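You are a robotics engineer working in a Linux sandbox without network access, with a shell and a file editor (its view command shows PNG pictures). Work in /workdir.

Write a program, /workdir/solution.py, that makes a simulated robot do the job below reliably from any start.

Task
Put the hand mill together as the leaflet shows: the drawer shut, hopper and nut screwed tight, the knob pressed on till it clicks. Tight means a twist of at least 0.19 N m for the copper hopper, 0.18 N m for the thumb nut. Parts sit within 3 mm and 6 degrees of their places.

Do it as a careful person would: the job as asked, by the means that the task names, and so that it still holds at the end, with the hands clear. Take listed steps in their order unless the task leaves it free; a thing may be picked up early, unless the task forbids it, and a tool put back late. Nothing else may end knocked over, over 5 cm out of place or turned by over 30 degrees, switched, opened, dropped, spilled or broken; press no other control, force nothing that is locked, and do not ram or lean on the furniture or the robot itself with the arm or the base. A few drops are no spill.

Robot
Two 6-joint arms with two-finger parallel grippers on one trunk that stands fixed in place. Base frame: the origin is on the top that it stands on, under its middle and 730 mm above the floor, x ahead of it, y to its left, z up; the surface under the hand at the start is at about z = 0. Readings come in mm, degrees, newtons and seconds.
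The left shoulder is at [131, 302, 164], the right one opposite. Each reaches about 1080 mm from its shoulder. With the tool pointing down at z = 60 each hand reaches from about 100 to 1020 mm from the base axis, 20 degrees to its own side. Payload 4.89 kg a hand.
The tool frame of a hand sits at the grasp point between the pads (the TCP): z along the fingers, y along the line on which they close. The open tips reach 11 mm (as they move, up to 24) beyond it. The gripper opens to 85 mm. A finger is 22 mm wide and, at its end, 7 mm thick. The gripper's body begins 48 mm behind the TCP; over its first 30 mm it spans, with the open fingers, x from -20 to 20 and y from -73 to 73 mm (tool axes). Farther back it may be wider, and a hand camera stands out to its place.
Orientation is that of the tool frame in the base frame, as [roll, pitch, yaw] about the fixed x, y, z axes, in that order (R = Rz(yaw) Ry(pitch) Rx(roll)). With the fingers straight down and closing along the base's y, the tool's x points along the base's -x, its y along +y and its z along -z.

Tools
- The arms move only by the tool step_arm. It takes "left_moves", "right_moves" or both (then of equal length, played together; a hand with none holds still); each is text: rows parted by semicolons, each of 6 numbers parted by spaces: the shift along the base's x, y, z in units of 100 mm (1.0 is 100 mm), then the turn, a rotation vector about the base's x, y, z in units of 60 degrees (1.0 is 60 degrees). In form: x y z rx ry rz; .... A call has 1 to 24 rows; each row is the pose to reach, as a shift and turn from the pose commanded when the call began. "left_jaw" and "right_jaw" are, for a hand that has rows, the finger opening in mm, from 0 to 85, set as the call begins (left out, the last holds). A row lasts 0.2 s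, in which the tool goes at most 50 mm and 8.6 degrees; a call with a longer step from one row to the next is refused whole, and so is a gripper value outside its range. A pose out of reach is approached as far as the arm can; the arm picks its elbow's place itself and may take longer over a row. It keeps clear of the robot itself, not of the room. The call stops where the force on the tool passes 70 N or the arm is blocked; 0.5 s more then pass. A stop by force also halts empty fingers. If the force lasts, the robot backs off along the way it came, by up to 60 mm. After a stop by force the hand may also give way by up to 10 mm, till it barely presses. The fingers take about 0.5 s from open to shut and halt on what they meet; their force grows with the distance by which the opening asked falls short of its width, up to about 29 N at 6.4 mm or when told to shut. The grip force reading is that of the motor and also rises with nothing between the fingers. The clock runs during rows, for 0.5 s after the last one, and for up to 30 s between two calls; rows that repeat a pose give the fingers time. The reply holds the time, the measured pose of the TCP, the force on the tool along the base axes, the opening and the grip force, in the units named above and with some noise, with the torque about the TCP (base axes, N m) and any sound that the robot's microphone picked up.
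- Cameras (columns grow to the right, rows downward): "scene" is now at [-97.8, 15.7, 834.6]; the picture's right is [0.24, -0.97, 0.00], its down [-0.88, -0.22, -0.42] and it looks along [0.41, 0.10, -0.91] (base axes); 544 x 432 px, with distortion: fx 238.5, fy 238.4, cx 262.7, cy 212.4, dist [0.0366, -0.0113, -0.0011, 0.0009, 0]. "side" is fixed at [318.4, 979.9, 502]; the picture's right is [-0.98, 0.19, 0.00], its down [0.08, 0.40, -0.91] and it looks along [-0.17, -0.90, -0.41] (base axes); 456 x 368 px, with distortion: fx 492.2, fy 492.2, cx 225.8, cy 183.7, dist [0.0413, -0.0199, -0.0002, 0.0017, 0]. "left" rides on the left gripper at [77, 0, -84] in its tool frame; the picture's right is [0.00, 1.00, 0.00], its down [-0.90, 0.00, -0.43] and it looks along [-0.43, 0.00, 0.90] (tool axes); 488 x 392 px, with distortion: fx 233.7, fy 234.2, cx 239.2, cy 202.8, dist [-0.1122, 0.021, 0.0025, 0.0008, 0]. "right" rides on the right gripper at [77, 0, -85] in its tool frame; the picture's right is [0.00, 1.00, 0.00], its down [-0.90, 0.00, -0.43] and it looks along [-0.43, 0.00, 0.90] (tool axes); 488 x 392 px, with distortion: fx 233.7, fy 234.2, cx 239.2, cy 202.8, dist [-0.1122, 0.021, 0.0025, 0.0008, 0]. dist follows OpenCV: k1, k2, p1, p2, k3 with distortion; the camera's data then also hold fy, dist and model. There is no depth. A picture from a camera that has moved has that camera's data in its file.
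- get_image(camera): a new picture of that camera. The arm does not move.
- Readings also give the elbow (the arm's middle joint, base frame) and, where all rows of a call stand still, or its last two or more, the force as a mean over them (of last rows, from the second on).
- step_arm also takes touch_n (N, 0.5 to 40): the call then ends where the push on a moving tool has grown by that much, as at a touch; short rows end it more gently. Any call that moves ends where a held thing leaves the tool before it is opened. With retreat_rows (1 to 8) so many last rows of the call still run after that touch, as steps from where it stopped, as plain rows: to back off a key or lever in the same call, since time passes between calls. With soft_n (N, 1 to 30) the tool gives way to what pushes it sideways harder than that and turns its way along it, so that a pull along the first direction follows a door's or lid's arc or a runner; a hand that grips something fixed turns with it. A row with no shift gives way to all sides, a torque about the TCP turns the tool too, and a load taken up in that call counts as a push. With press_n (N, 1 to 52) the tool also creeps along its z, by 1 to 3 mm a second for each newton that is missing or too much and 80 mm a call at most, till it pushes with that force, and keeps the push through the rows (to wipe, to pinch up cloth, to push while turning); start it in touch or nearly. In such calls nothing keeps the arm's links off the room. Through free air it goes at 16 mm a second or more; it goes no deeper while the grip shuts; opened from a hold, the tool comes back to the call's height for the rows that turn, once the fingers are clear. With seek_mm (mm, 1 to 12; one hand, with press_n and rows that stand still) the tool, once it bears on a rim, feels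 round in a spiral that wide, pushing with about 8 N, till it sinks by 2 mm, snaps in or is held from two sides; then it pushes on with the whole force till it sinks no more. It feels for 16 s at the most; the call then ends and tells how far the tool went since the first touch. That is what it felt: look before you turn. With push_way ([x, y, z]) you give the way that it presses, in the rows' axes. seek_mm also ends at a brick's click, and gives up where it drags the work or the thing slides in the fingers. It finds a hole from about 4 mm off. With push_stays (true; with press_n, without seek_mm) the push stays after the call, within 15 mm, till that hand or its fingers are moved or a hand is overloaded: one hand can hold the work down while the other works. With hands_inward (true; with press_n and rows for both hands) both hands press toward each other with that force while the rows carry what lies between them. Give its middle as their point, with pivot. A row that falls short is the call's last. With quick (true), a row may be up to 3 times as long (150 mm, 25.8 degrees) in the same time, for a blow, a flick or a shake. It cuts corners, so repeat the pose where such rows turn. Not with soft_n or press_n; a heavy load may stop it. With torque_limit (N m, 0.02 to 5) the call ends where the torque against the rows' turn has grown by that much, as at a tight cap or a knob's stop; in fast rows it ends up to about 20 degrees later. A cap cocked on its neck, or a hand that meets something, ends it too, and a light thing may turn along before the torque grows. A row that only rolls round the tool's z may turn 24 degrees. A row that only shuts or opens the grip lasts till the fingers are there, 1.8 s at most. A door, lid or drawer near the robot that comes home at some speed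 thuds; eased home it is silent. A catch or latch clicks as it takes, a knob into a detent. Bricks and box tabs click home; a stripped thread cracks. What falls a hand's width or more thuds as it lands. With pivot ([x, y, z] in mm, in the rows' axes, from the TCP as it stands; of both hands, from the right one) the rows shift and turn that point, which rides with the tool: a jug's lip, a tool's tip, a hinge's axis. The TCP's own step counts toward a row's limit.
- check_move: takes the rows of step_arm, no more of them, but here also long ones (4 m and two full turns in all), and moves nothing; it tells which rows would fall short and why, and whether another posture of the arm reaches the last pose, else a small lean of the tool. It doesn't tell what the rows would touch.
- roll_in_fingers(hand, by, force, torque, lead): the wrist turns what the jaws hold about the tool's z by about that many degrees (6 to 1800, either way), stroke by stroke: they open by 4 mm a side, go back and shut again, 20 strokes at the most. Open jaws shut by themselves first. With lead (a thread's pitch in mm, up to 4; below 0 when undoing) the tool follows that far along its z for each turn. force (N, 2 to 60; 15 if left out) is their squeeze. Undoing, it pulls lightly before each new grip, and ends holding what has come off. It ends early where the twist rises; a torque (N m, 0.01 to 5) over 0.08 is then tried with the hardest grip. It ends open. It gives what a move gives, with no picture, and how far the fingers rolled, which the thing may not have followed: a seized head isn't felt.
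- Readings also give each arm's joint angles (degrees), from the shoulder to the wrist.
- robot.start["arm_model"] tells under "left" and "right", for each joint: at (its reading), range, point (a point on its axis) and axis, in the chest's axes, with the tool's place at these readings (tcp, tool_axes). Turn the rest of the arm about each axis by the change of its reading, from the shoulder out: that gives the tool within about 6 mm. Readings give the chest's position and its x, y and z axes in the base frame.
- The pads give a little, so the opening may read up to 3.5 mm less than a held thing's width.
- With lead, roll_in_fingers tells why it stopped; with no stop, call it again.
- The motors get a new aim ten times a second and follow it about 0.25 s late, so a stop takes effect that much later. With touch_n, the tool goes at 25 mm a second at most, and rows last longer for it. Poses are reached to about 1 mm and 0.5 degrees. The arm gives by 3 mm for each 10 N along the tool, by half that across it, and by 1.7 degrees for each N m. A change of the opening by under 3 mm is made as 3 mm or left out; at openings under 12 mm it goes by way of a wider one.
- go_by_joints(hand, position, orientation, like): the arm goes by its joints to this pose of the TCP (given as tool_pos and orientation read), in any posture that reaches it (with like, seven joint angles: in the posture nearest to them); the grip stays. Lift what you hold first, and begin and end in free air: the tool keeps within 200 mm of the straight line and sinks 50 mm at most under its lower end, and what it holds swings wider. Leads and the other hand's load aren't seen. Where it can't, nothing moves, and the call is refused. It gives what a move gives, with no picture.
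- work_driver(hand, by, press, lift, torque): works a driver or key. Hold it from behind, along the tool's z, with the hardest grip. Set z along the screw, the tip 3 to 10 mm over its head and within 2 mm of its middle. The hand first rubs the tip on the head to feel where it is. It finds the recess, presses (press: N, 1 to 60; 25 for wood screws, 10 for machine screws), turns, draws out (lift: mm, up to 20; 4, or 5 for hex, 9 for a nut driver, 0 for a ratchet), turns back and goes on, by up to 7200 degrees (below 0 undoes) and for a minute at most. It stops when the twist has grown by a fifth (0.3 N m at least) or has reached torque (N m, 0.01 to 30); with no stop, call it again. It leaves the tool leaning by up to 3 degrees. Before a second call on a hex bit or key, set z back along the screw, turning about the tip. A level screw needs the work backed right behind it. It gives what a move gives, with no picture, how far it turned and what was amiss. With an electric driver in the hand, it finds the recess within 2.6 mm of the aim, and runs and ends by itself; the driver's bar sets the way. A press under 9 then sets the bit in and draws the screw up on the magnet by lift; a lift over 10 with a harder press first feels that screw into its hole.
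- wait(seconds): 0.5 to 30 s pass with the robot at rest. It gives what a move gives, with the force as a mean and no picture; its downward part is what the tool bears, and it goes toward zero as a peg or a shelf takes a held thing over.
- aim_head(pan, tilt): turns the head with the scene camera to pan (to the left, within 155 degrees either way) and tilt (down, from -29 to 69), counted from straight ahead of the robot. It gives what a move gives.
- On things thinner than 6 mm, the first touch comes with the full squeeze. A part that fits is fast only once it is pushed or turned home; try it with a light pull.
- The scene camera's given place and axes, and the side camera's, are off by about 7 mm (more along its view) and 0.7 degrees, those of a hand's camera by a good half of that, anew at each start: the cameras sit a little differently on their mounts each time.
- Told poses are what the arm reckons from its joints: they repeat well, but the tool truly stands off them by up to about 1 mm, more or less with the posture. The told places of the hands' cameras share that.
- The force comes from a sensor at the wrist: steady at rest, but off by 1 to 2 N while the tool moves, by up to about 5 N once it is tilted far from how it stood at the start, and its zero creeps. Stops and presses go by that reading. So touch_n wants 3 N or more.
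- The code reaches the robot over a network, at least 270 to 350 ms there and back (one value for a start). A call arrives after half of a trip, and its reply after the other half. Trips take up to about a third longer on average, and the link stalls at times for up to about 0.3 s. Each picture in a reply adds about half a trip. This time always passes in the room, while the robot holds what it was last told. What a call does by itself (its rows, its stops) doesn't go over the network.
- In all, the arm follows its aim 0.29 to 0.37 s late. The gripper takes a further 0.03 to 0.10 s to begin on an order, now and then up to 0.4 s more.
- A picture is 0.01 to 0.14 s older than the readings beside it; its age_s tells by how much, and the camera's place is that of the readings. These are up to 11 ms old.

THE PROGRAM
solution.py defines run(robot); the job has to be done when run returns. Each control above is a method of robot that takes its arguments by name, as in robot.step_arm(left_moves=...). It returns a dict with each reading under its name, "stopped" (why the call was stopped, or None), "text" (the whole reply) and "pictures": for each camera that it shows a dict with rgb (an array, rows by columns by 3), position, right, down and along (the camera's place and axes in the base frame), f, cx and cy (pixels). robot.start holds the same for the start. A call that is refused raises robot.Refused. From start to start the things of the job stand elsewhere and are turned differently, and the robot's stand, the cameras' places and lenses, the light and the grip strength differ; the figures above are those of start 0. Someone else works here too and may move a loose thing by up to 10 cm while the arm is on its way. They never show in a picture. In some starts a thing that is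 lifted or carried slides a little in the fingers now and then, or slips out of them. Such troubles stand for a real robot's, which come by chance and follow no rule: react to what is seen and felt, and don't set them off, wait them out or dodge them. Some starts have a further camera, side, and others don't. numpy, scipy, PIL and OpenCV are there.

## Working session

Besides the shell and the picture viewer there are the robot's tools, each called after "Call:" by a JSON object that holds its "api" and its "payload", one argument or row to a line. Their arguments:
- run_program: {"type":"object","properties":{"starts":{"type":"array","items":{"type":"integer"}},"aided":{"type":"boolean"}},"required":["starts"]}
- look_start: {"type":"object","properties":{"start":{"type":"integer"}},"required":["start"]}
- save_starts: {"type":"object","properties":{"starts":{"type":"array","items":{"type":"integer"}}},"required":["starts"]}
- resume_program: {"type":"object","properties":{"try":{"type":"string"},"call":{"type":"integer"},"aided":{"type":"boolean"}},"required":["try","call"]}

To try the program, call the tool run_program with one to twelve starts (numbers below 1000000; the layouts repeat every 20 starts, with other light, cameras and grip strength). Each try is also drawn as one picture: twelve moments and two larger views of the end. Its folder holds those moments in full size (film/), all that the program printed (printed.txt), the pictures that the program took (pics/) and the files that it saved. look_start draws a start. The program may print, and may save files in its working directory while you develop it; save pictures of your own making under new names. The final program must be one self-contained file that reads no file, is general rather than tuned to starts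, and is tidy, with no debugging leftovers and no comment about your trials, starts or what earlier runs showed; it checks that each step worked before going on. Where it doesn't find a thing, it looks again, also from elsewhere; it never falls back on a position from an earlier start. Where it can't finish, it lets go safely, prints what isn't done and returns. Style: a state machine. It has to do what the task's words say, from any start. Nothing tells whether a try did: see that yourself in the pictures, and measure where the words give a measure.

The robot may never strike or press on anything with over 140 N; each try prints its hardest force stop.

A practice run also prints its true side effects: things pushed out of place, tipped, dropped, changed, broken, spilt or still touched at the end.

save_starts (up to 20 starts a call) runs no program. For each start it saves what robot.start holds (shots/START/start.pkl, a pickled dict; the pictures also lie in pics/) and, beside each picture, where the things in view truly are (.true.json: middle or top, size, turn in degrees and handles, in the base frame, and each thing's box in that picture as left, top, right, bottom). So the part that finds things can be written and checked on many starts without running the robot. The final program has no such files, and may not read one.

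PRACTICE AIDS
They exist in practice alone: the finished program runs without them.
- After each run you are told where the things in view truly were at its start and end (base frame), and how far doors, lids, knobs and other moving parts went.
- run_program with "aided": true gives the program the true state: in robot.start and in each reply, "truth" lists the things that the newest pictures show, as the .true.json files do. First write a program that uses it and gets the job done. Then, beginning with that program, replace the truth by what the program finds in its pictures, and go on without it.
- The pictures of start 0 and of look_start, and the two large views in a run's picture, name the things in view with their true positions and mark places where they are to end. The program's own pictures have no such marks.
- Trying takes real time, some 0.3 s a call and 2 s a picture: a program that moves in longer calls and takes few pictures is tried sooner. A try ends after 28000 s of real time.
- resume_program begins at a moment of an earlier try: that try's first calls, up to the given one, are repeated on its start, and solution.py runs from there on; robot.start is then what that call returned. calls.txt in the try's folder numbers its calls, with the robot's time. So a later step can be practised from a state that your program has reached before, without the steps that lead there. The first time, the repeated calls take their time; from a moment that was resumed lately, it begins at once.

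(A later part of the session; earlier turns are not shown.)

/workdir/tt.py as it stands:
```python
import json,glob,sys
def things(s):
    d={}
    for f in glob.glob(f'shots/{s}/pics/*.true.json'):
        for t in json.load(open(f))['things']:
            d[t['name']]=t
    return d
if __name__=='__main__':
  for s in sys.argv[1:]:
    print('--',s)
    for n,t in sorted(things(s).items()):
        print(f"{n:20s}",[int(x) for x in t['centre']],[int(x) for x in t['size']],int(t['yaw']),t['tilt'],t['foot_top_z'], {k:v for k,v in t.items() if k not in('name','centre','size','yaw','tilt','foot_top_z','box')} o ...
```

View /workdir/pics/all0.png

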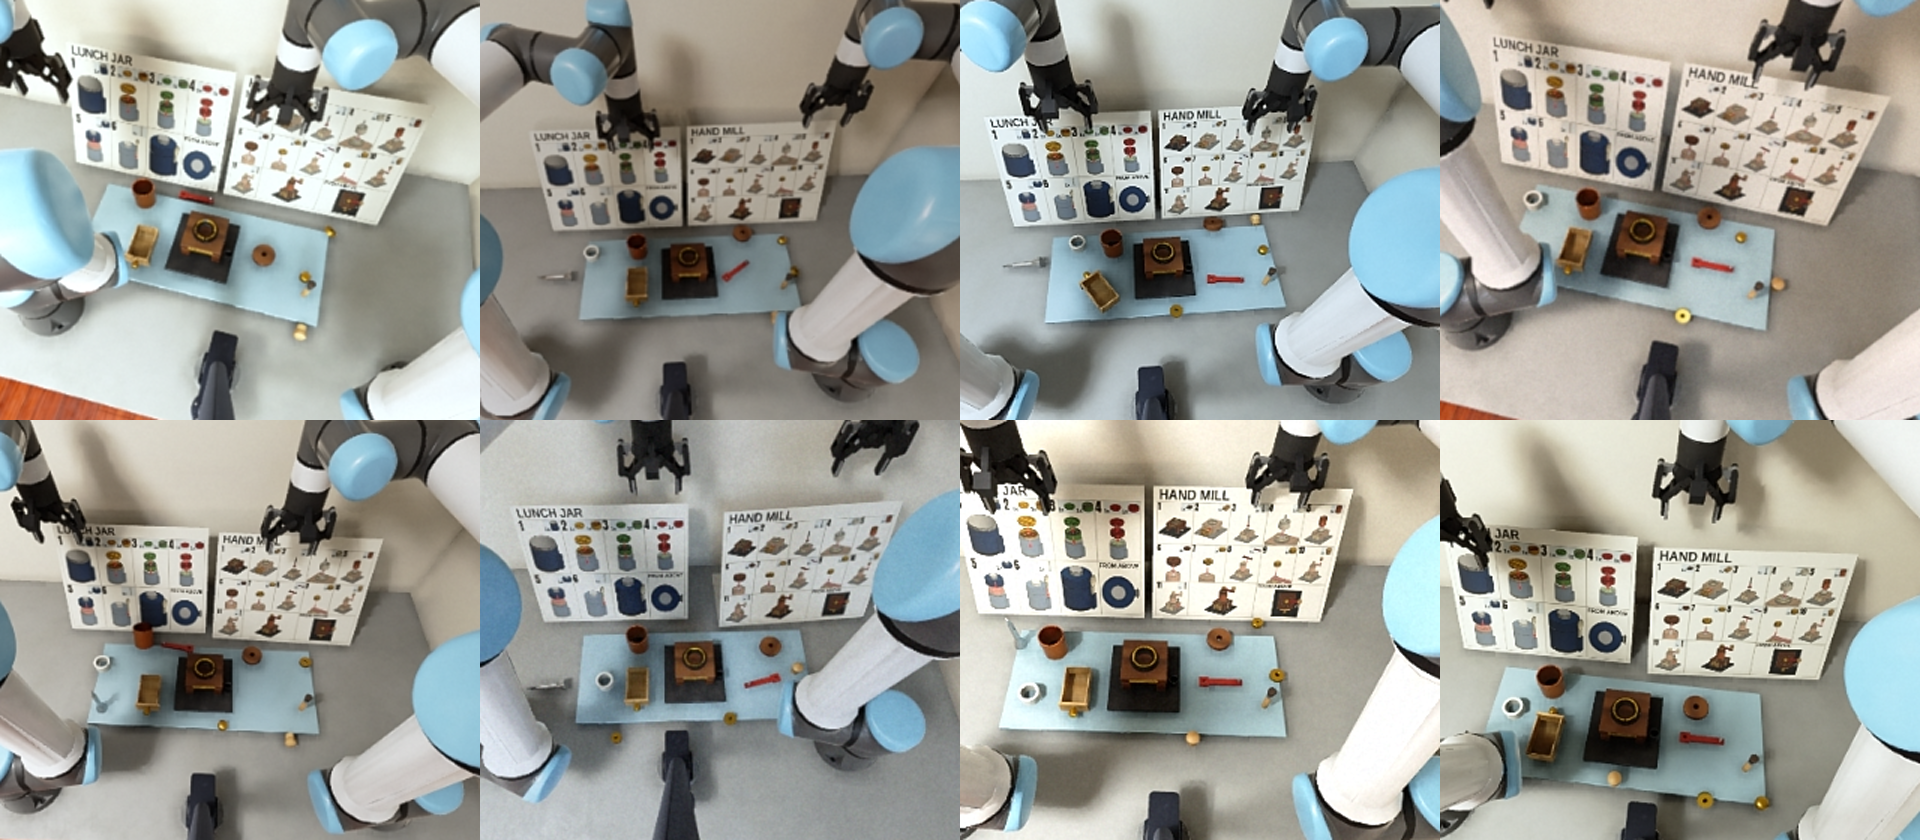

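View /workdir/pics/all1.png

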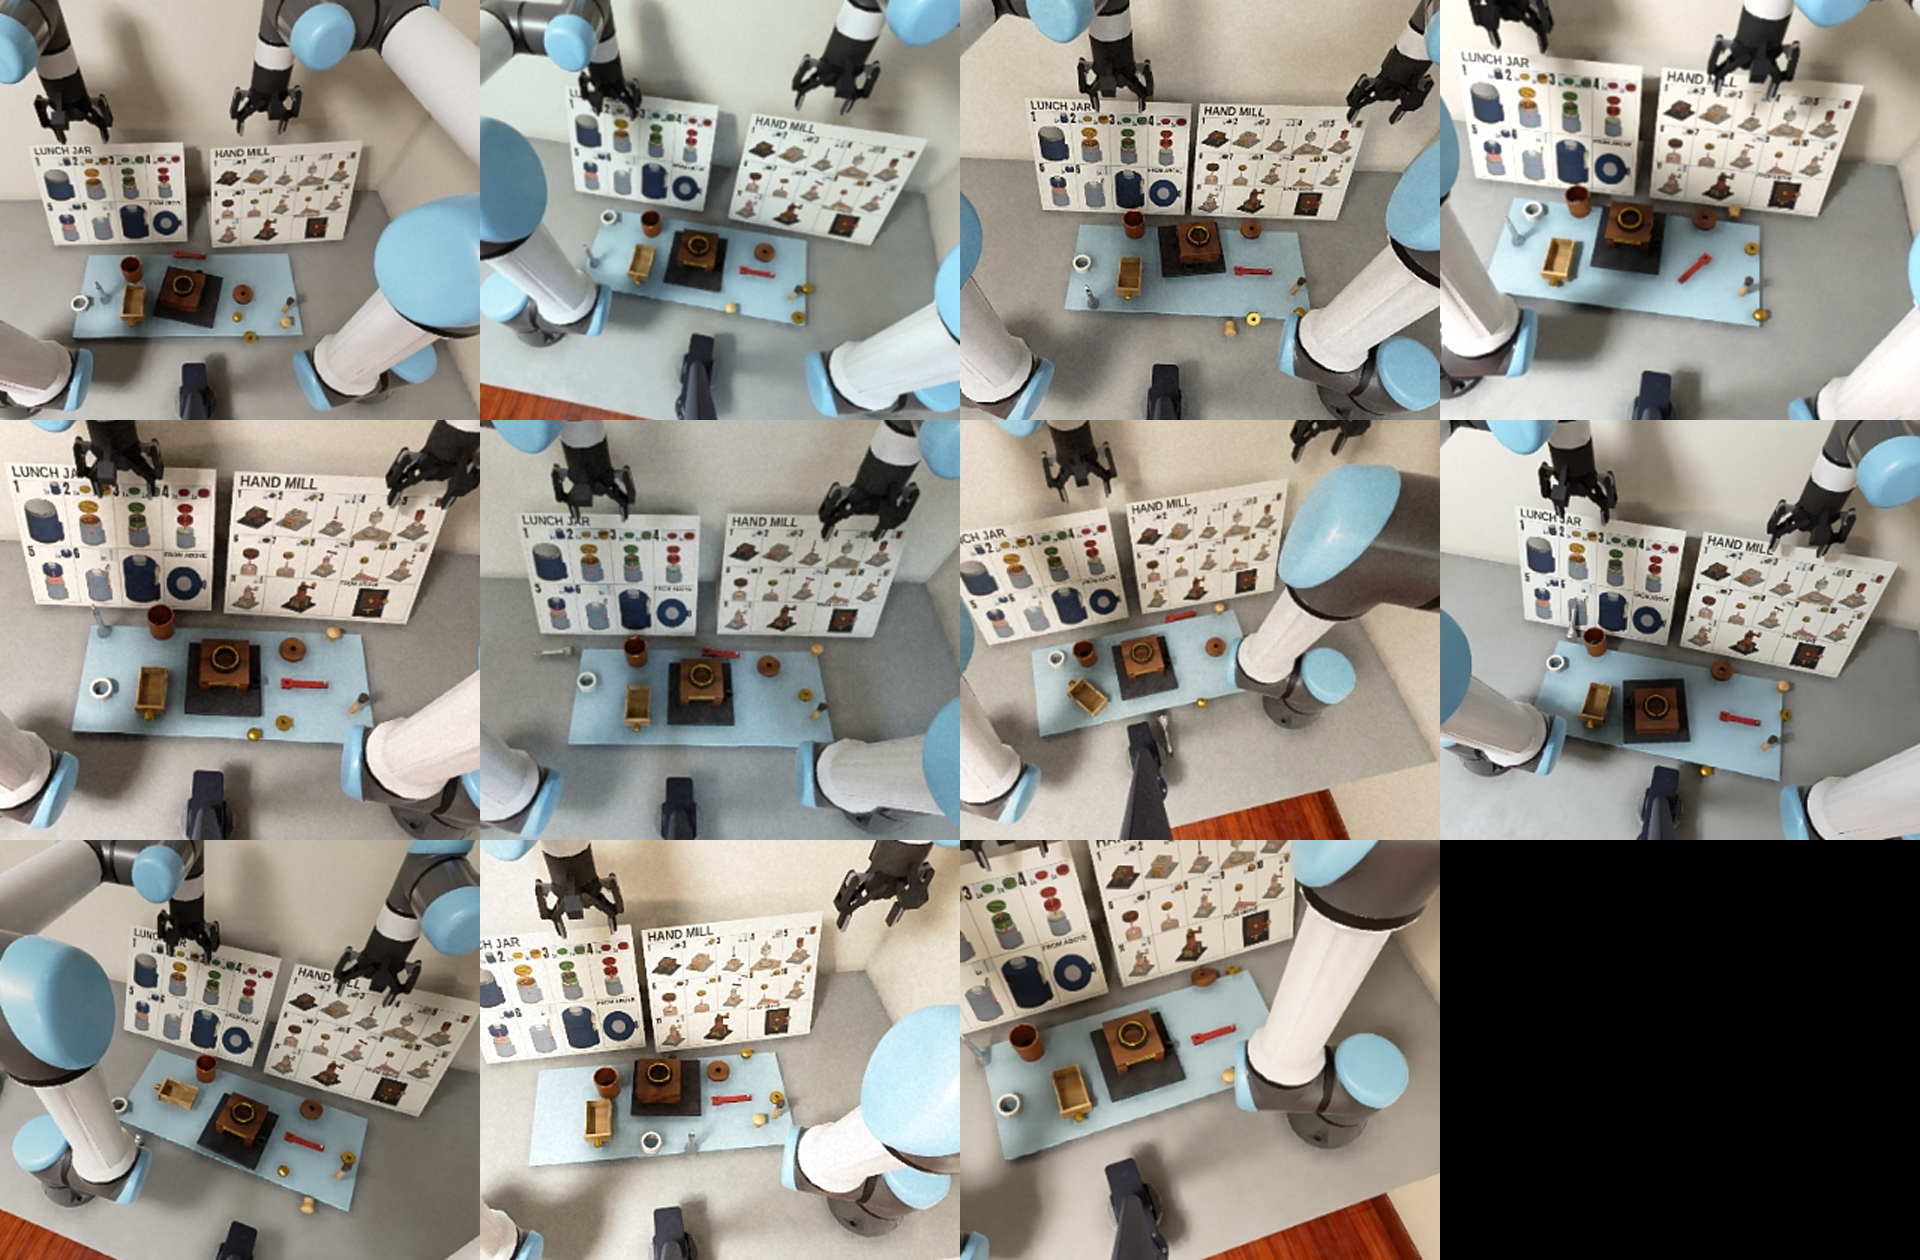

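View /workdir/pics/r0.png

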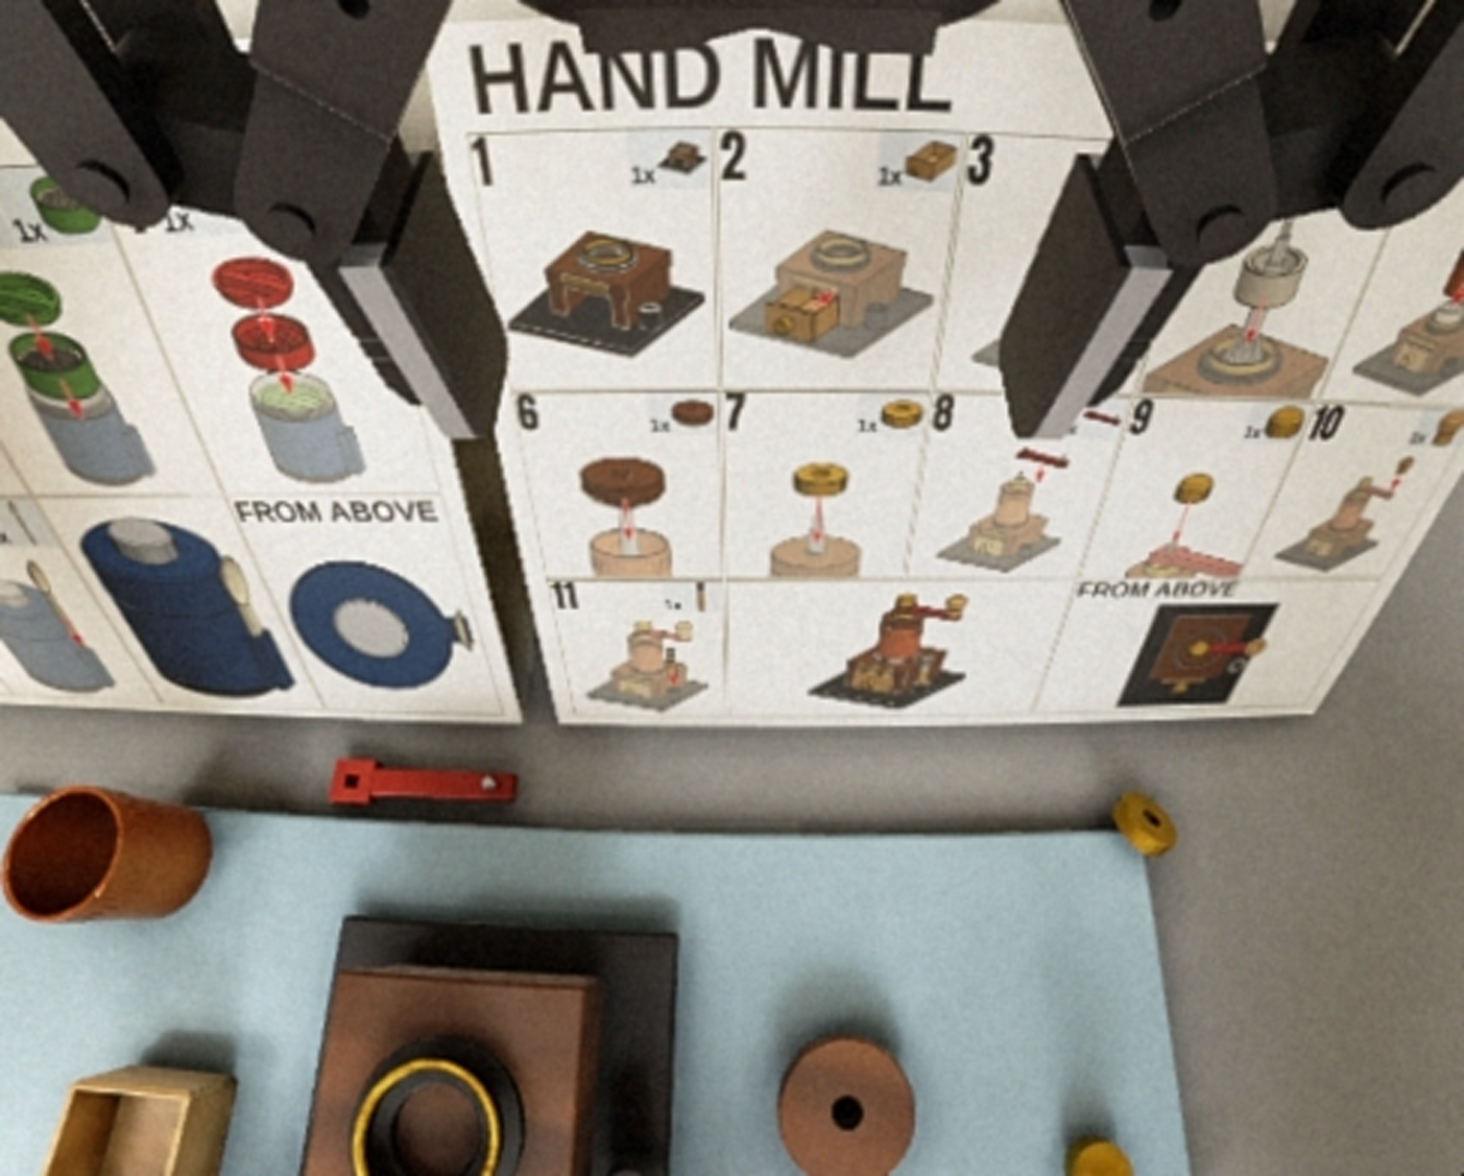

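```bash
cd /workdir; python3 tt.py 10 11 12 13 14 15 16 17 18
```

```text
-- 10
blue board           [350, -50, 6] [620, 260, 12] -90 0 [0.0, 12.0] 
cone spindle         [237, 187, 67] [32, 32, 110] 104 0 [12.0, 122.0] 
copper hopper        [463, 100, 42] [58, 58, 60] -68 0 [12.0, 72.0] 
crank knob           [186, -154, 13] [28, 28, 32] 91 81 [-6.0, 32.0] 
grinding ring        [342, 229, 24] [45, 45, 24] 76 0 [12.0, 36.0] 
hand mill leaflet    [627, -270, 133] [420, 193, 265] -90 0 [0.0, 265.0] 
hand mill stand      [406, -58, 50] [160, 170, 76] -172 0 [12.0, 88.0] 
hopper lid           [474, -226, 21] [58, 58, 18] 5 0 [12.0, 30.0] 
lunch jar leaflet    [627, 170, 133] [420, 193, 265] -90 0 [0.0, 265.0] 
mill brush           [290, -318, 51] [19, 19, 77] -90 0 [12.0, 89.0] 
mill crank           [345, -223, 23] [98, 22, 21] -90 0 [12.0, 33.0] 
setting collar       [215, -213, 14] [32, 32, 10] -155 43 [-3.0, 32.0] 
spice drawer         [302, 100, 30] [62, 116, 35] -90 0 [12.0, 47.0] 
thumb nut            [234, -327, 21] [26, 26, 17] -76 0 [12.0, 29.0] 
-- 11
blue board           [350, 100, 6] [620, 260, 12] -90 0 [0.0, 12.0] 
cone spindle         [353, 362, 67] [32, 32, 110] 93 0 [12.0, 122.0] 
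copper hopper        [467, 236, 42] [58, 58, 60] 157 0 [12.0, 72.0] 
crank knob           [512, -147, 13] [28, 28, 32] 131 81 [-6.0, 32.0] 
grinding ring        [434, 345, 24] [45, 45, 24] -94 0 [12.0, 36.0] 
hand mill leaflet    [628, -142, 133] [420, 193, 265] -90 0 [0.0, 265.0] 
hand mill stand      [393, 100, 50] [160, 170, 76] -90 0 [12.0, 88.0] 
hopper lid           [471, -74, 21] [58, 58, 18] 176 0 [12.0, 30.0] 
lunch jar leaflet    [627, 320, 133] [420, 193, 265] -90 0 [0.0, 265.0] 
mill brush           [290, -168, 51] [19, 19, 77] -90 0 [12.0, 89.0] 
mill crank           [336, -59, 23] [98, 22, 21] 141 0 [12.0, 33.0] 
setting collar       [407, -189, 17] [32, 32, 10] 81 0 [12.0, 22.0] 
spice drawer         [302, 250, 30] [62, 116, 35] -90 0 [12.0, 47.0] 
thumb nut            [243, -206, 21] [26, 26, 17] 172 0 [12.0, 29.0] 
-- 12
blue board           [295, -25, 6] [620, 260, 12] -90 0 [0.0, 12.0] 
cone spindle         [403, 253, 67] [32, 32, 110] -126 0 [12.0, 122.0] 
copper hopper        [417, 120, 42] [58, 58, 60] 69 0 [12.0, 72.0] 
crank knob           [411, -263, 28] [28, 28, 32] 35 0 [12.0, 44.0] 
grinding ring        [254, 232, 24] [45, 45, 24] -109 0 [12.0, 36.0] 
hand mill leaflet    [565, -234, 133] [420, 193, 265] -92 0 [0.0, 265.0] 
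hand mill stand      [295, -25, 50] [160, 170, 76] -90 0 [12.0, 88.0] 
hopper lid           [370, -174, 21] [58, 58, 18] -90 0 [12.0, 30.0] 
lunch jar leaflet    [577, 220, 133] [420, 193, 265] -90 0 [0.0, 265.0] 
mill brush           [236, -293, 51] [19, 19, 77] -90 0 [12.0, 89.0] 
mill crank           [290, -198, 23] [98, 22, 21] -90 0 [12.0, 33.0] 
setting collar       [200, -150, 17] [32, 32, 10] 116 0 [12.0, 22.0] 
spice drawer         [247, 125, 30] [62, 116, 35] -90 0 [12.0, 47.0] 
thumb nut            [172, -89, 21] [26, 26, 17] -55 0 [12.0, 29.0] 
-- 13
cone spindle         [418, 337, 10] [32, 32, 110] 11 97 [-19.0, 38.0] 
copper hopper        [400, 113, 42] [58, 58, 60] -5 0 [12.0, 72.0] 
crank knob           [422, -352, 28] [28, 28, 32] -154 0 [12.0, 44.0] 
grinding ring        [323, 230, 24] [45, 45, 24] 140 0 [12.0, 36.0] 
hand mill leaflet    [581, -312, 133] [420, 193, 265] -91 0 [0.0, 265.0] 
hand mill stand      [300, -50, 50] [160, 170, 76] -90 0 [12.0, 88.0] 
hopper lid           [376, -225, 21] [58, 58, 18] -65 0 [12.0, 30.0] 
lunch jar leaflet    [577, 170, 133] [420, 193, 265] -90 0 [0.0, 265.0] 
mill brush           [240, -318, 51] [19, 19, 77] -90 0 [12.0, 89.0] 
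mill crank           [416, -106, 23] [98, 22, 21] -96 0 [12.0, 33.0] 
setting collar       [299, -309, 17] [32, 32, 10] 59 0 [12.0, 22.0] 
spice drawer         [252, 100, 30] [62, 116, 35] -90 0 [12.0, 47.0] 
thumb nut            [156, -372, 9] [26, 26, 17] -140 0 [0.0, 17.0] 
-- 14
blue board           [250, -50, 6] [620, 260, 12] -90 0 [0.0, 12.0] 
cone spindle         [44, -67, 10] [32, 32, 110] 88 97 [-16.0, 35.0] 
copper hopper        [316, 103, 42] [58, 58, 60] -180 0 [12.0, 72.0] 
crank knob           [379, -310, 28] [28, 28, 32] 37 0 [12.0, 44.0] 
grinding ring        [326, 186, 24] [45, 45, 24] -45 0 [12.0, 36.0] 
hand mill leaflet    [522, -296, 133] [420, 193, 265] -92 0 [0.0, 265.0] 
hand mill stand      [250, -50, 50] [160, 170, 76] -90 0 [12.0, 88.0] 
hopper lid           [262, -264, 21] [58, 58, 18] -4 0 [12.0, 30.0] 
lunch jar leaflet    [527, 170, 133] [420, 193, 265] -90 0 [0.0, 265.0] 
mill brush           [190, -318, 51] [19, 19, 77] -90 0 [12.0, 89.0] 
mill crank           [397, -197, 11] [98, 22, 21] -88 0 [0.0, 21.0] 
setting collar       [268, -365, 14] [32, 32, 10] -167 44 [-3.0, 32.0] 
spice drawer         [200, 123, 30] [62, 116, 35] 126 0 [12.0, 47.0] 
thumb nut            [111, -180, 15] [26, 26, 17] 29 42 [-3.0, 33.0] 
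-- 15
cone spindle         [438, 328, 49] [32, 32, 110] -67 44 [-5.0, 104.0] 
copper hopper        [376, 248, 42] [58, 58, 60] 61 0 [12.0, 72.0] 
crank knob           [354, -251, 28] [28, 28, 32] -42 0 [12.0, 44.0] 
grinding ring        [297, 337, 24] [45, 45, 24] -13 0 [12.0, 36.0] 
hand mill leaflet    [527, -189, 133] [420, 193, 265] -92 0 [0.0, 265.0] 
hand mill stand      [228, 54, 50] [160, 170, 76] 104 0 [12.0, 88.0] 
hopper lid           [372, -97, 21] [58, 58, 18] -7 0 [12.0, 30.0] 
lunch jar leaflet    [527, 270, 133] [420, 193, 265] -90 0 [0.0, 265.0] 
mill brush           [190, -218, 51] [19, 19, 77] -90 0 [12.0, 89.0] 
mill crank           [248, -157, 23] [98, 22, 21] -90 0 [12.0, 33.0] 
setting collar       [286, -267, 13] [32, 32, 10] 37 36 [-4.0, 30.0] 
spice drawer         [202, 200, 30] [62, 116, 35] -90 0 [12.0, 47.0] 
thumb nut            [107, -92, 9] [26, 26, 17] -80 0 [0.0, 17.0] 
-- 16
blue board           [351, 90, 6] [620, 260, 12] -92 0 [0.0, 12.0] 
cone spindle         [152, 316, 10] [32, 32, 110] 87 97 [-16.0, 35.0] 
copper hopper        [450, 223, 42] [58, 58, 60] -157 0 [12.0, 72.0] 
crank knob           [187, -124, 13] [28, 28, 32] -87 81 [-6.0, 32.0] 
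grinding ring        [264, 403, 24] [45, 45, 24] 121 0 [12.0, 36.0] 
hand mill leaflet    [620, -136, 133] [420, 193, 265] -90 0 [0.0, 265.0] 
hand mill stand      [314, 83, 50] [160, 170, 76] -96 0 [12.0, 88.0] 
hopper lid           [436, -79, 21] [58, 58, 18] 84 0 [12.0, 30.0] 
lunch jar leaflet    [627, 320, 133] [420, 193, 265] -90 0 [0.0, 265.0] 
mill brush           [279, -175, 51] [19, 19, 77] -92 0 [12.0, 89.0] 
mill crank           [338, -83, 23] [98, 22, 21] -92 0 [12.0, 33.0] 
setting collar       [336, -192, 17] [32, 32, 10] -4 0 [12.0, 22.0] 
spice drawer         [354, 278, 30] [62, 116, 35] 179 0 [12.0, 47.0] 
thumb nut            [246, -52, 21] [26, 26, 17] 123 0 [12.0, 29.0] 
-- 17
blue board           [346, -13, 6] [620, 260, 12] -92 0 [0.0, 12.0] 
cone spindle         [220, -69, 67] [32, 32, 110] 8 0 [12.0, 122.0] 
copper hopper        [404, 112, 42] [58, 58, 60] -4 0 [12.0, 72.0] 
crank knob           [263, -234, 28] [28, 28, 32] 9 0 [12.0, 44.0] 
grinding ring        [242, 20, 24] [45, 45, 24] 27 0 [12.0, 36.0] 
hand mill leaflet    [607, -224, 133] [420, 193, 265] -89 0 [0.0, 265.0] 
hand mill stand      [389, -30, 50] [160, 170, 76] -7 0 [12.0, 88.0] 
hopper lid           [415, -165, 21] [58, 58, 18] -92 0 [12.0, 30.0] 
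lunch jar leaflet    [627, 220, 133] [420, 193, 265] -90 0 [0.0, 265.0] 
mill brush           [275, -278, 51] [19, 19, 77] -92 0 [12.0, 89.0] 
mill crank           [334, -185, 23] [98, 22, 21] -92 0 [12.0, 33.0] 
setting collar       [324, -295, 17] [32, 32, 10] 100 0 [12.0, 22.0] 
spice drawer         [303, 139, 30] [62, 116, 35] -92 0 [12.0, 47.0] 
thumb nut            [462, -248, 21] [26, 26, 17] 95 0 [12.0, 29.0] 
-- 18
blue board           [300, -100, 6] [620, 260, 12] -90 0 [0.0, 12.0] 
cone spindle         [399, 208, 67] [32, 32, 110] -70 0 [12.0, 122.0] 
copper hopper        [389, 107, 42] [58, 58, 60] 177 0 [12.0, 72.0] 
crank knob           [187, -260, 28] [28, 28, 32] 65 0 [12.0, 44.0] 
grinding ring        [272, 174, 24] [45, 45, 24] -80 0 [12.0, 36.0] 
hand mill leaflet    [578, -336, 133] [420, 193, 265] -90 0 [0.0, 265.0] 
hand mill stand      [300, -100, 50] [160, 170, 76] -90 0 [12.0, 88.0] 
hopper lid           [437, -303, 19] [58, 58, 18] -79 26 [-5.0, 42.0] 
lunch jar leaflet    [577, 120, 133] [420, 193, 265] -90 0 [0.0, 265.0] 
mill brush           [240, -368, 51] [19, 19, 77] -90 0 [12.0, 89.0] 
mill crank           [295, -273, 23] [98, 22, 21] -90 0 [12.0, 33.0] 
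setting collar       [438, -374, 13] [32, 32, 10] 30 33 [-3.0, 29.0] 
spice drawer         [252, 50, 30] [62, 116, 35] -90 0 [12.0, 47.0] 
thumb nut            [159, -338, 15] [26, 26, 17] -101 39 [-2.0, 31.0] 
```

```bash
mkdir -p /workdir/dev; cd /workdir; cat > dev/base.py <<'E'
import numpy as np, cv2, time, pickle, os
from scipy.spatial.transform import Rotation as Rot
def Rm(rpy): return Rot.from_euler('xyz',rpy,degrees=True).as_matrix()
def rv(v): return Rot.from_rotvec(np.radians(v)).as_matrix()
DOWN=np.array([[-1,0,0],[0,1,0],[0,0,-1.]])
def down(yaw): return rv([0,0,yaw])@DOWN
CAM_P=np.array([77,0,-84.5]); CAM_R=np.array([[0,1,0],[-0.904,0,-0.428],[-0.428,0,0.904]]).T
class B:
    def __init__(s,robot):
        s.r=robot; s.last=robot.start
        s.p={h:np.array(robot.start[h+'_tool_pos'],float) for h in('left','right')}
        s.R={h:Rm(robot.start[h+'_orientation']) for h in('left','right')}
    def move(s,h,p,R=None,jaw=None,step=45,astep=8,**kw):
        p=np.array(p,float); R=s.R[h] if R is None else R
        d=p-s.p[h]; w=np.degrees(Rot.from_matrix(R@s.R[h].T).as_rotvec())
        n=max(1,int(np.ceil(max(np.linalg.norm(d)/step,np.linalg.norm(w)/astep))))
        done=0
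        while done<n:
            k=min(24,n-done)
            rows=';'.join(' '.join('%.5f'%x for x in list(d*(i+1)/n/100)+list(w*(i+1)/n/60)) for i in range(k))
            a={h+'_moves':rows}
            if jaw is not None: a[h+'_jaw']=jaw
            o=s.r.step_arm(**a,**kw); done+=k; s.last=o
            if o['stopped']: print('STOP',o['stopped']); break
        if o['stopped']:
            s.p[h]=np.array(o[h+'_tool_pos']); s.R[h]=Rm(o[h+'_orientation'])
        else: s.p[h]=p; s.R[h]=R
        return o
    def cam_pose(s,target,dist,az,el):
        # camera looks at target; az: heading of view dir; el: deg below horizontal
        a,e=np.radians([az,el])
        al=np.array([np.cos(a)*np.cos(e),np.sin(a)*np.cos(e),-np.sin(e)])
        right=np.array([-np.sin(a),np.cos(a),0]); dn=np.cross(al,right)
        Rc=np.c_[right,dn,al]
        R=Rc@CAM_R.T
        u,_,v=np.linalg.svd(R); R=u@v
        return np.array(target)-dist*al-R@CAM_P,R
E
cat dev/base.py > solution.py; cat >> solution.py <<'E'
def run(robot):
    b=B(robot)
    print(os.getcwd(), os.listdir('.'))
    print([m for m in dir(robot) if not m.startswith('_')])
    o=b.move('right',[400,-120,290])
    print(o.keys()); print(o['text']); print(o['pictures'].keys())
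    for y in (-10,-120,-230):
        for tz,tx in ((190,610),(80,535)):
            p,R=b.cam_pose([tx,y,tz],190,0,50)
            print(p)
            o=b.move('right',p,R)
            o=robot.get_image(camera='right')
    print(o['text'])
    print(o.get('truth'))
E
```

```text
(no output)
```

Call:
{"api": "run_program", "payload": {
  "starts": [0],
  "aided": true
}}

```text
start 0: the program ran to its end; ended at 15 s after 13 calls; force stops 0; side effects: none; picture: runs/002_start0/film.png
truly, at the start (base frame, mm): hand mill stand middle [297.0, 102.0, 50.0], turned -91.0 degrees; spice drawer middle [250.0, 253.0, 30.0], turned -91.0 degrees; cone spindle middle [197.0, 369.0, 67.0], turned -167.0 degrees; grinding ring middle [258.0, 422.0, 21.0], turned 0.0 degrees; hopper lid middle [309.0, -52.0, 21.0], turned 80.0 degrees; setting collar middle [426.0, -210.0, 13.0], turned -171.0 degrees; mill crank middle [447.0, 159.0, 11.0], turned -90.0 degrees; mill brush middle [234.0, -165.0, 51.0], turned -91.0 degrees; copper hopper middle [400.0, 292.0, 42.0], turned 33.0 degrees; thumb nut middle [278.0, -161.0, 21.0], turned 9.0 degrees; crank knob middle [139.0, -170.0, 14.0], turned -102.0 degrees; hand mill leaflet middle [577.0, -120.0, 133.0], turned -90.0 degrees; lunch jar leaflet middle [577.0, 320.0, 133.0], turned -90.0 degrees; blue board middle [297.0, 102.0, 6.0], turned -91.0 degrees
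truly, at the end (base frame, mm): hand mill stand middle [297.0, 102.0, 50.0], turned -91.0 degrees; spice drawer middle [250.0, 253.0, 30.0], turned -91.0 degrees; cone spindle middle [197.0, 369.0, 67.0], turned -167.0 degrees; grinding ring middle [258.0, 422.0, 21.0], turned 0.0 degrees; hopper lid middle [309.0, -52.0, 21.0], turned 80.0 degrees; setting collar middle [426.0, -210.0, 13.0], turned -171.0 degrees; mill crank middle [447.0, 159.0, 11.0], turned -90.0 degrees; mill brush middle [234.0, -165.0, 51.0], turned -91.0 degrees; copper hopper middle [400.0, 292.0, 42.0], turned 33.0 degrees; thumb nut middle [278.0, -161.0, 21.0], turned 9.0 degrees; crank knob middle [139.0, -170.0, 14.0], turned -102.0 degrees; hand mill leaflet middle [577.0, -120.0, 133.0], turned -90.0 degrees; lunch jar leaflet middle [577.0, 320.0, 133.0], turned -90.0 degrees; blue board middle [297.0, 102.0, 6.0], turned -91.0 degrees
.4, 97.9, 89.9, 24.2]
right_elbow: [5.9, -435.9, 585.1]
right joints allow a turn about the tool's z of: [150.0, -200.0]
chest position: [0.2, 0.1, 163.9]
chest axes: [[1.0, -0.0001, 0.0], [0.0001, 1.0, 0.0], [0.0, 0.0, 1.0]]
head pan, tilt: [14.1, 65.0]
dict_keys([])
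[583.75420597 -10.         273.29463336]
[508.75420597 -10.         163.29463336]
[ 583.75420597 -120.          273.29463336]
[ 508.75420597 -120.          163.29463336]
[ 583.75420597 -230.          273.29463336]
[ 508.75420597 -230.          163.29463336]
taken
[{'name': 'hand mill stand', 'centre': [297.0, 102.0, 50.0], 'size': [160.0, 170.0, 76.0], 'yaw': -91.0, 'tilt': 0, 'foot_top_z': [12.0, 88.0]}, {'name': 'spice drawer', 'centre': [250.0, 253.0, 30.0], 'size': [62.0, 116.0, 35.0], 'yaw': -91.0, 'tilt': 0, 'foot_top_z': [12.0, 47.0]}, {'name': 'cone spindle', 'centre': [197.0, 369.0, 67.0], 'size': [32.0, 32.0, 110.0], 'yaw': -167.0, 'tilt': 0, 'foot_top_z': [12.0, 122.0]}, {'name': 'grinding ring', 'centre': [258.0, 422.0, 21.0], 'size': [45.0, 45.0, 24.0], 'yaw': 0.0, 'tilt': 27, 'foot_top_z': [0.0, 42.0]}, {'name': 'hopper lid', 'centre': [309.0, -52.0, 21.0], 'size': [58.0, 58.0, 18.0], 'yaw': 80.0, 'tilt': 0, 'foot_top_z': [12.0, 30.0]}, {'name': 'setting collar', 'centre': [426.0, -210.0, 13.0], 'size': [32.0, 32.0, 10.0], 'yaw': -171.0, 'tilt': 37, 'foot_top_z': [-4.0, 31.0]}, {'name': 'mill crank', 'centre': [447.0, 159.0, 11.0], 'size': [98.0, 22.0, 21.0], 'yaw': -90.0, 'tilt': 0, 'foot_top_z': [0.0, 21.0]}, {'name': 'mill brush', 'centre': [234.0, -165.0, 51.0], 'size': [19.0, 19.0, 77.0], 'yaw': -91.0, 'tilt': 0, 'foot_top_z': [12.0, 89.0]}, {'name': 'copper hopper', 'centre': [400.0, 292.0, 42.0], 'size': [58.0, 58.0, 60.0], 'yaw': 33.0, 'tilt': 0, 'foot_top_z': [12.0, 72.0]}, {'name': 'thumb nut', 'centre': [278.0, -161.0, 21.0], 'size': [26.0, 26.0, 17.0], 'yaw': 9.0, 'tilt': 0, 'foot_top_z': [12.0, 29.0]}, {'name': 'crank knob', 'centre': [139.0, -170.0, 14.0], 'size': [28.0, 28.0, 32.0], 'yaw': -102.0, 'tilt': 81, 'foot_top_z': [-8.0, 35.0]}, {'name':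 'hand mill leaflet', 'centre': [577.0, -120.0, 133.0], 'size': [420.0, 193.0, 265.0], 'yaw': -90.0, 'tilt': 0, 'foot_top_z': [0.0, 265.0]}, {'name': 'lunch jar leaflet', 'centre': [577.0, 320.0, 133.0], 'size': [420.0, 193.0, 265.0], 'yaw': -90.0, 'tilt': 0, 'foot_top_z': [0.0, 265.0]}, {'name': 'blue board', 'centre': [297.0, 102.0, 6.0], 'size': [620.0, 260.0, 12.0], 'yaw': -91.0, 'tilt': 0, 'foot_top_z': [0.0, 12.0]}]
```

```bash
cd /workdir; ls -R runs/002_start0; head -c 2500 runs/002_start0/printed.txt; cat runs/002_start0/calls.txt
```

```text
runs/002_start0:
calls.txt
film
film.png
pics
printed.txt
solution.py

runs/002_start0/film:
00_0s.png
01_0s.png
02_6s.png
03_6s.png
04_6s.png
05_6s.png
06_12s.png
07_12s.png
08_12s.png
09_12s.png
10_15s.png
11_15s.png

runs/002_start0/pics:
000_left.json
000_left.png
000_right.json
000_right.png
000_scene.json
000_scene.png
000_side.json
000_side.png
003_right.json
003_right.png
006_right.json
006_right.png
008_right.json
008_right.png
010_right.json
010_right.png
013_right.json
013_right.png
015_right.json
015_right.png
/workdir/runs/002_start0 ['.link', 'solution.py', 'printed.txt', 'pics']
['Refused', 'start']
dict_keys(['stopped', 'text', 'time_s', 'left_tool_pos', 'left_orientation', 'left_force', 'left_wrist_torque', 'left_finger_gap', 'left_grip_force', 'left_joint angles', 'left_elbow', 'right_tool_pos', 'right_orientation', 'right_force', 'right_wrist_torque', 'right_finger_gap', 'right_grip_force', 'right_joint angles', 'right_elbow', "right joints allow a turn about the tool's z of", 'chest position', 'chest axes', 'head pan, tilt', 'truth', 'pictures'])
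time_s: 1.4
left_tool_pos: [428.4, 485.2, 297.6]
left_orientation: [179.9, -0.1, 179.9]
left_force: [-0.2, 0.1, 0.1]
left_wrist_torque: [-0.01, -0.03, 0.0]
left_finger_gap: 85.3
left_grip_force: 0.0
left_joint angles: [-31.0, -19.5, 0.0, 113.1, 93.6, 90.1, -31.1]
left_elbow: [-57.9, 341.1, 565.0]
right_tool_pos: [399.6, -119.8, 289.6]
right_orientation: [179.8, 0.0, 180.0]
right_force: [0.0, 1.1, 0.1]
right_wrist_torque: [-0.16, 0.02, 0.0]
right_finger_gap: 85.3
right_grip_force: 0.0
right_joint angles: [24.2, -7.5, 0.0, 105.4, 97.9, 89.9, 24.2]
right_elbow: [5.9, -435.9, 585.1]
right joints allow a turn about the tool's z of: [150.0, -200.0]
chest position: [0.2, 0.1, 163.9]
chest axes: [[1.0, -0.0001, 0.0], [0.0001, 1.0, 0.0], [0.0, 0.0, 1.0]]
head pan, tilt: [14.1, 65.0]
dict_keys([])
[583.75420597 -10.         273.29463336]
[508.75420597 -10.         163.29463336]
[ 583.75420597 -120.          273.29463336]
[ 508.75420597 -120.          163.29463336]
[ 583.75420597 -230.          273.29463336]
[ 508.75420597 -230.          163.29463336]
taken
[{'name': 'hand mill stand', 'centre': [297.0, 102.0, 50.0], 'size': [160.0, 170.0, 76.0], 'yaw': -91.0, 'tilt': 0, 'foot_top_z': [12.0, 88.0]}, {'name': 'spice drawer', 'centre': [250.0, 253.0, 30.0], 'size': [62.0, 116.0, 35.0], 'yaw': -91.0, 'tilt': 0, 'foot_top_z': [12.0, 47.0]}, {'name': 'cone spindle', 'centre': [197.0, 369.0, 67.0], 'size': [32.0, 32.0, 110.0], 'yaw': -167.0, 'tilt': 0, 'foot_top_z': [12.0, 122.0]}, {'name': 'grinding ring', 'centre': [258.0, 422.0, 21.0], 'size': [45.0, 45.0, 24.0], 'yaw': 0.0, 'tilt': 27, 'foot_top_z': [0.0, 42.0]}, {'name': 'hopper lid', 'centre': [309.0, -52.0, 21.0], 'size': [58.0, 58.0, 18.0], 'yaw': 80.0, 'tilt': 0, 'foot_top_z': [12.0, 30.0]}, {'name': 'setting collar', 'centre':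 [426.0, -210.0, 13.0], 'size': [32.0, 32.0, 10.0], 'yaw': -171.0, 'tilt': 37, 'foot_top_z': [-4.0, 31.0]}, {'name': 'mill crank', 'centre': [4471 1.4 s step_arm
2 3.5 s step_arm
3 3.8 s get_image
4 5.5 s step_arm
5 5.9 s get_image
6 7.9 s step_arm
7 8.2 s get_image
8 10.0 s step_arm
9 10.3 s get_image
10 12.2 s step_arm
11 12.6 s get_image
12 14.3 s step_arm
13 14.8 s get_image
```

View /workdir/runs/002_start0/film.png

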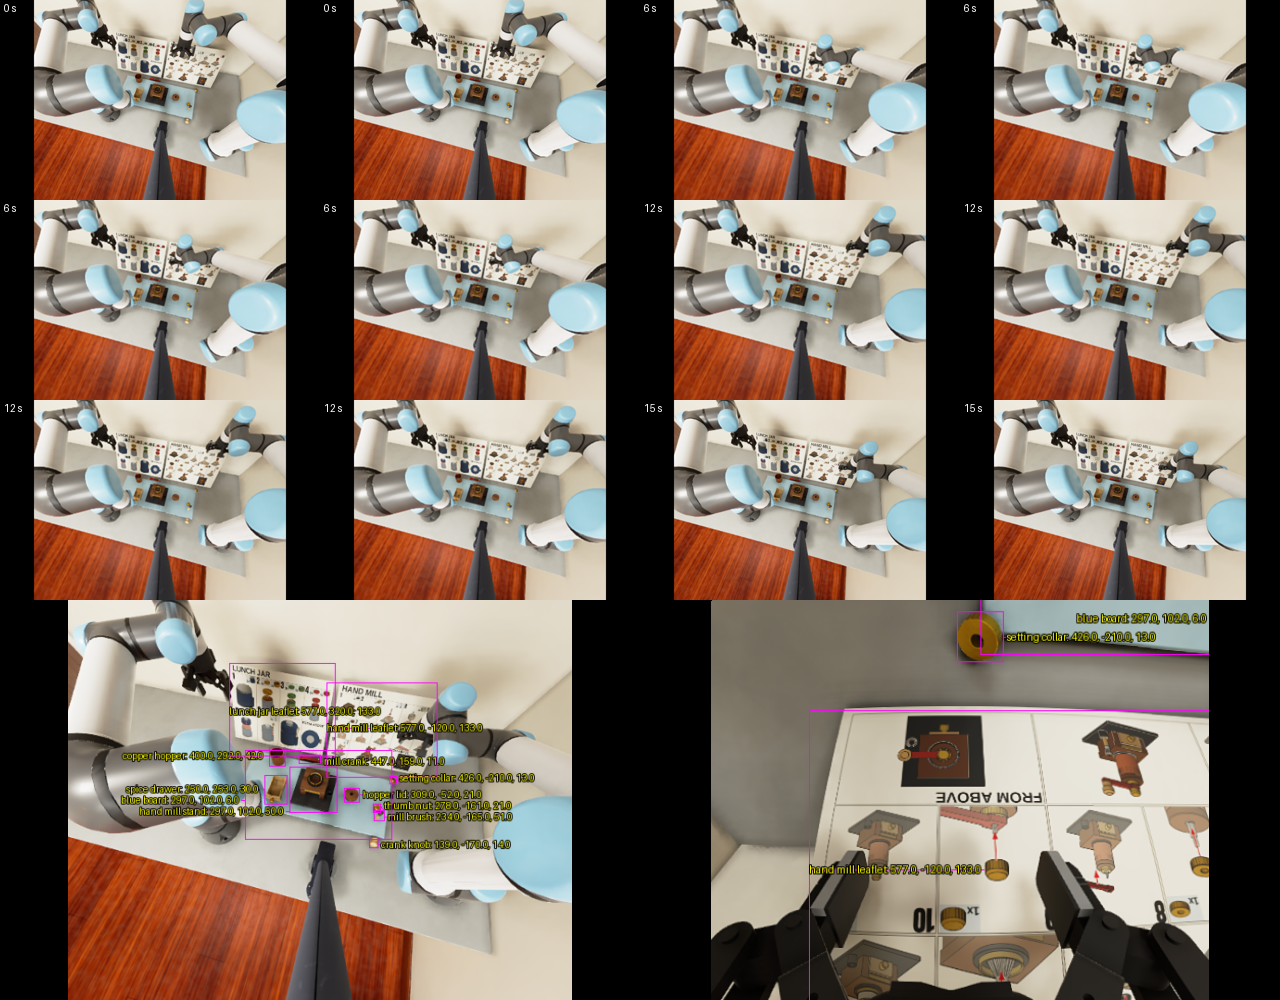

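```bash
cd /workdir; cat > dev/mont.py <<'E'
import sys,cv2,numpy as np,glob
# mont.py out cols scale [flip] files...
def mont(ims,cols):
    h=max(i.shape[0] for i in ims); w=max(i.shape[1] for i in ims)
    ims=[cv2.copyMakeBorder(i,0,h-i.shape[0],0,w-i.shape[1],cv2.BORDER_CONSTANT) for i in ims]
    while len(ims)%cols: ims.append(ims[0]*0)
    return np.vstack([np.hstack(ims[r:r+cols]) for r in range(0,len(ims),cols)])
if __name__=='__main__':
    out,cols,sc=sys.argv[1],int(sys.argv[2]),float(sys.argv[3]); fs=sys.argv[4:]
    flip=False;crop=None
    if fs[0]=='flip': flip=True; fs=fs[1:]
    if fs[0].startswith('crop='): crop=[int(x) for x in fs[0][5:].split(',')]; fs=fs[1:]
    ims=[]
    for f in fs:
        i=cv2.imread(f)
        if crop: i=i[crop[1]:crop[3],crop[0]:crop[2]]
        if flip: i=i[::-1,::-1]
        i=cv2.resize(i,None,fx=sc,fy=sc,interpolation=cv2.INTER_CUBIC if sc>1 else cv2.INTER_AREA)
        cv2.putText(i,f.split('/')[-1][:-4],(3,14),0,0.5,(0,255,0),1)
        ims.append(i)
    cv2.imwrite(out,mont(ims,cols))
E
python3 dev/mont.py pics/m.png 2 2 flip crop=0,60,488,392 runs/002_start0/pics/0{03,08,13,06,10,15}_right.png
```

```text
(no output)
```

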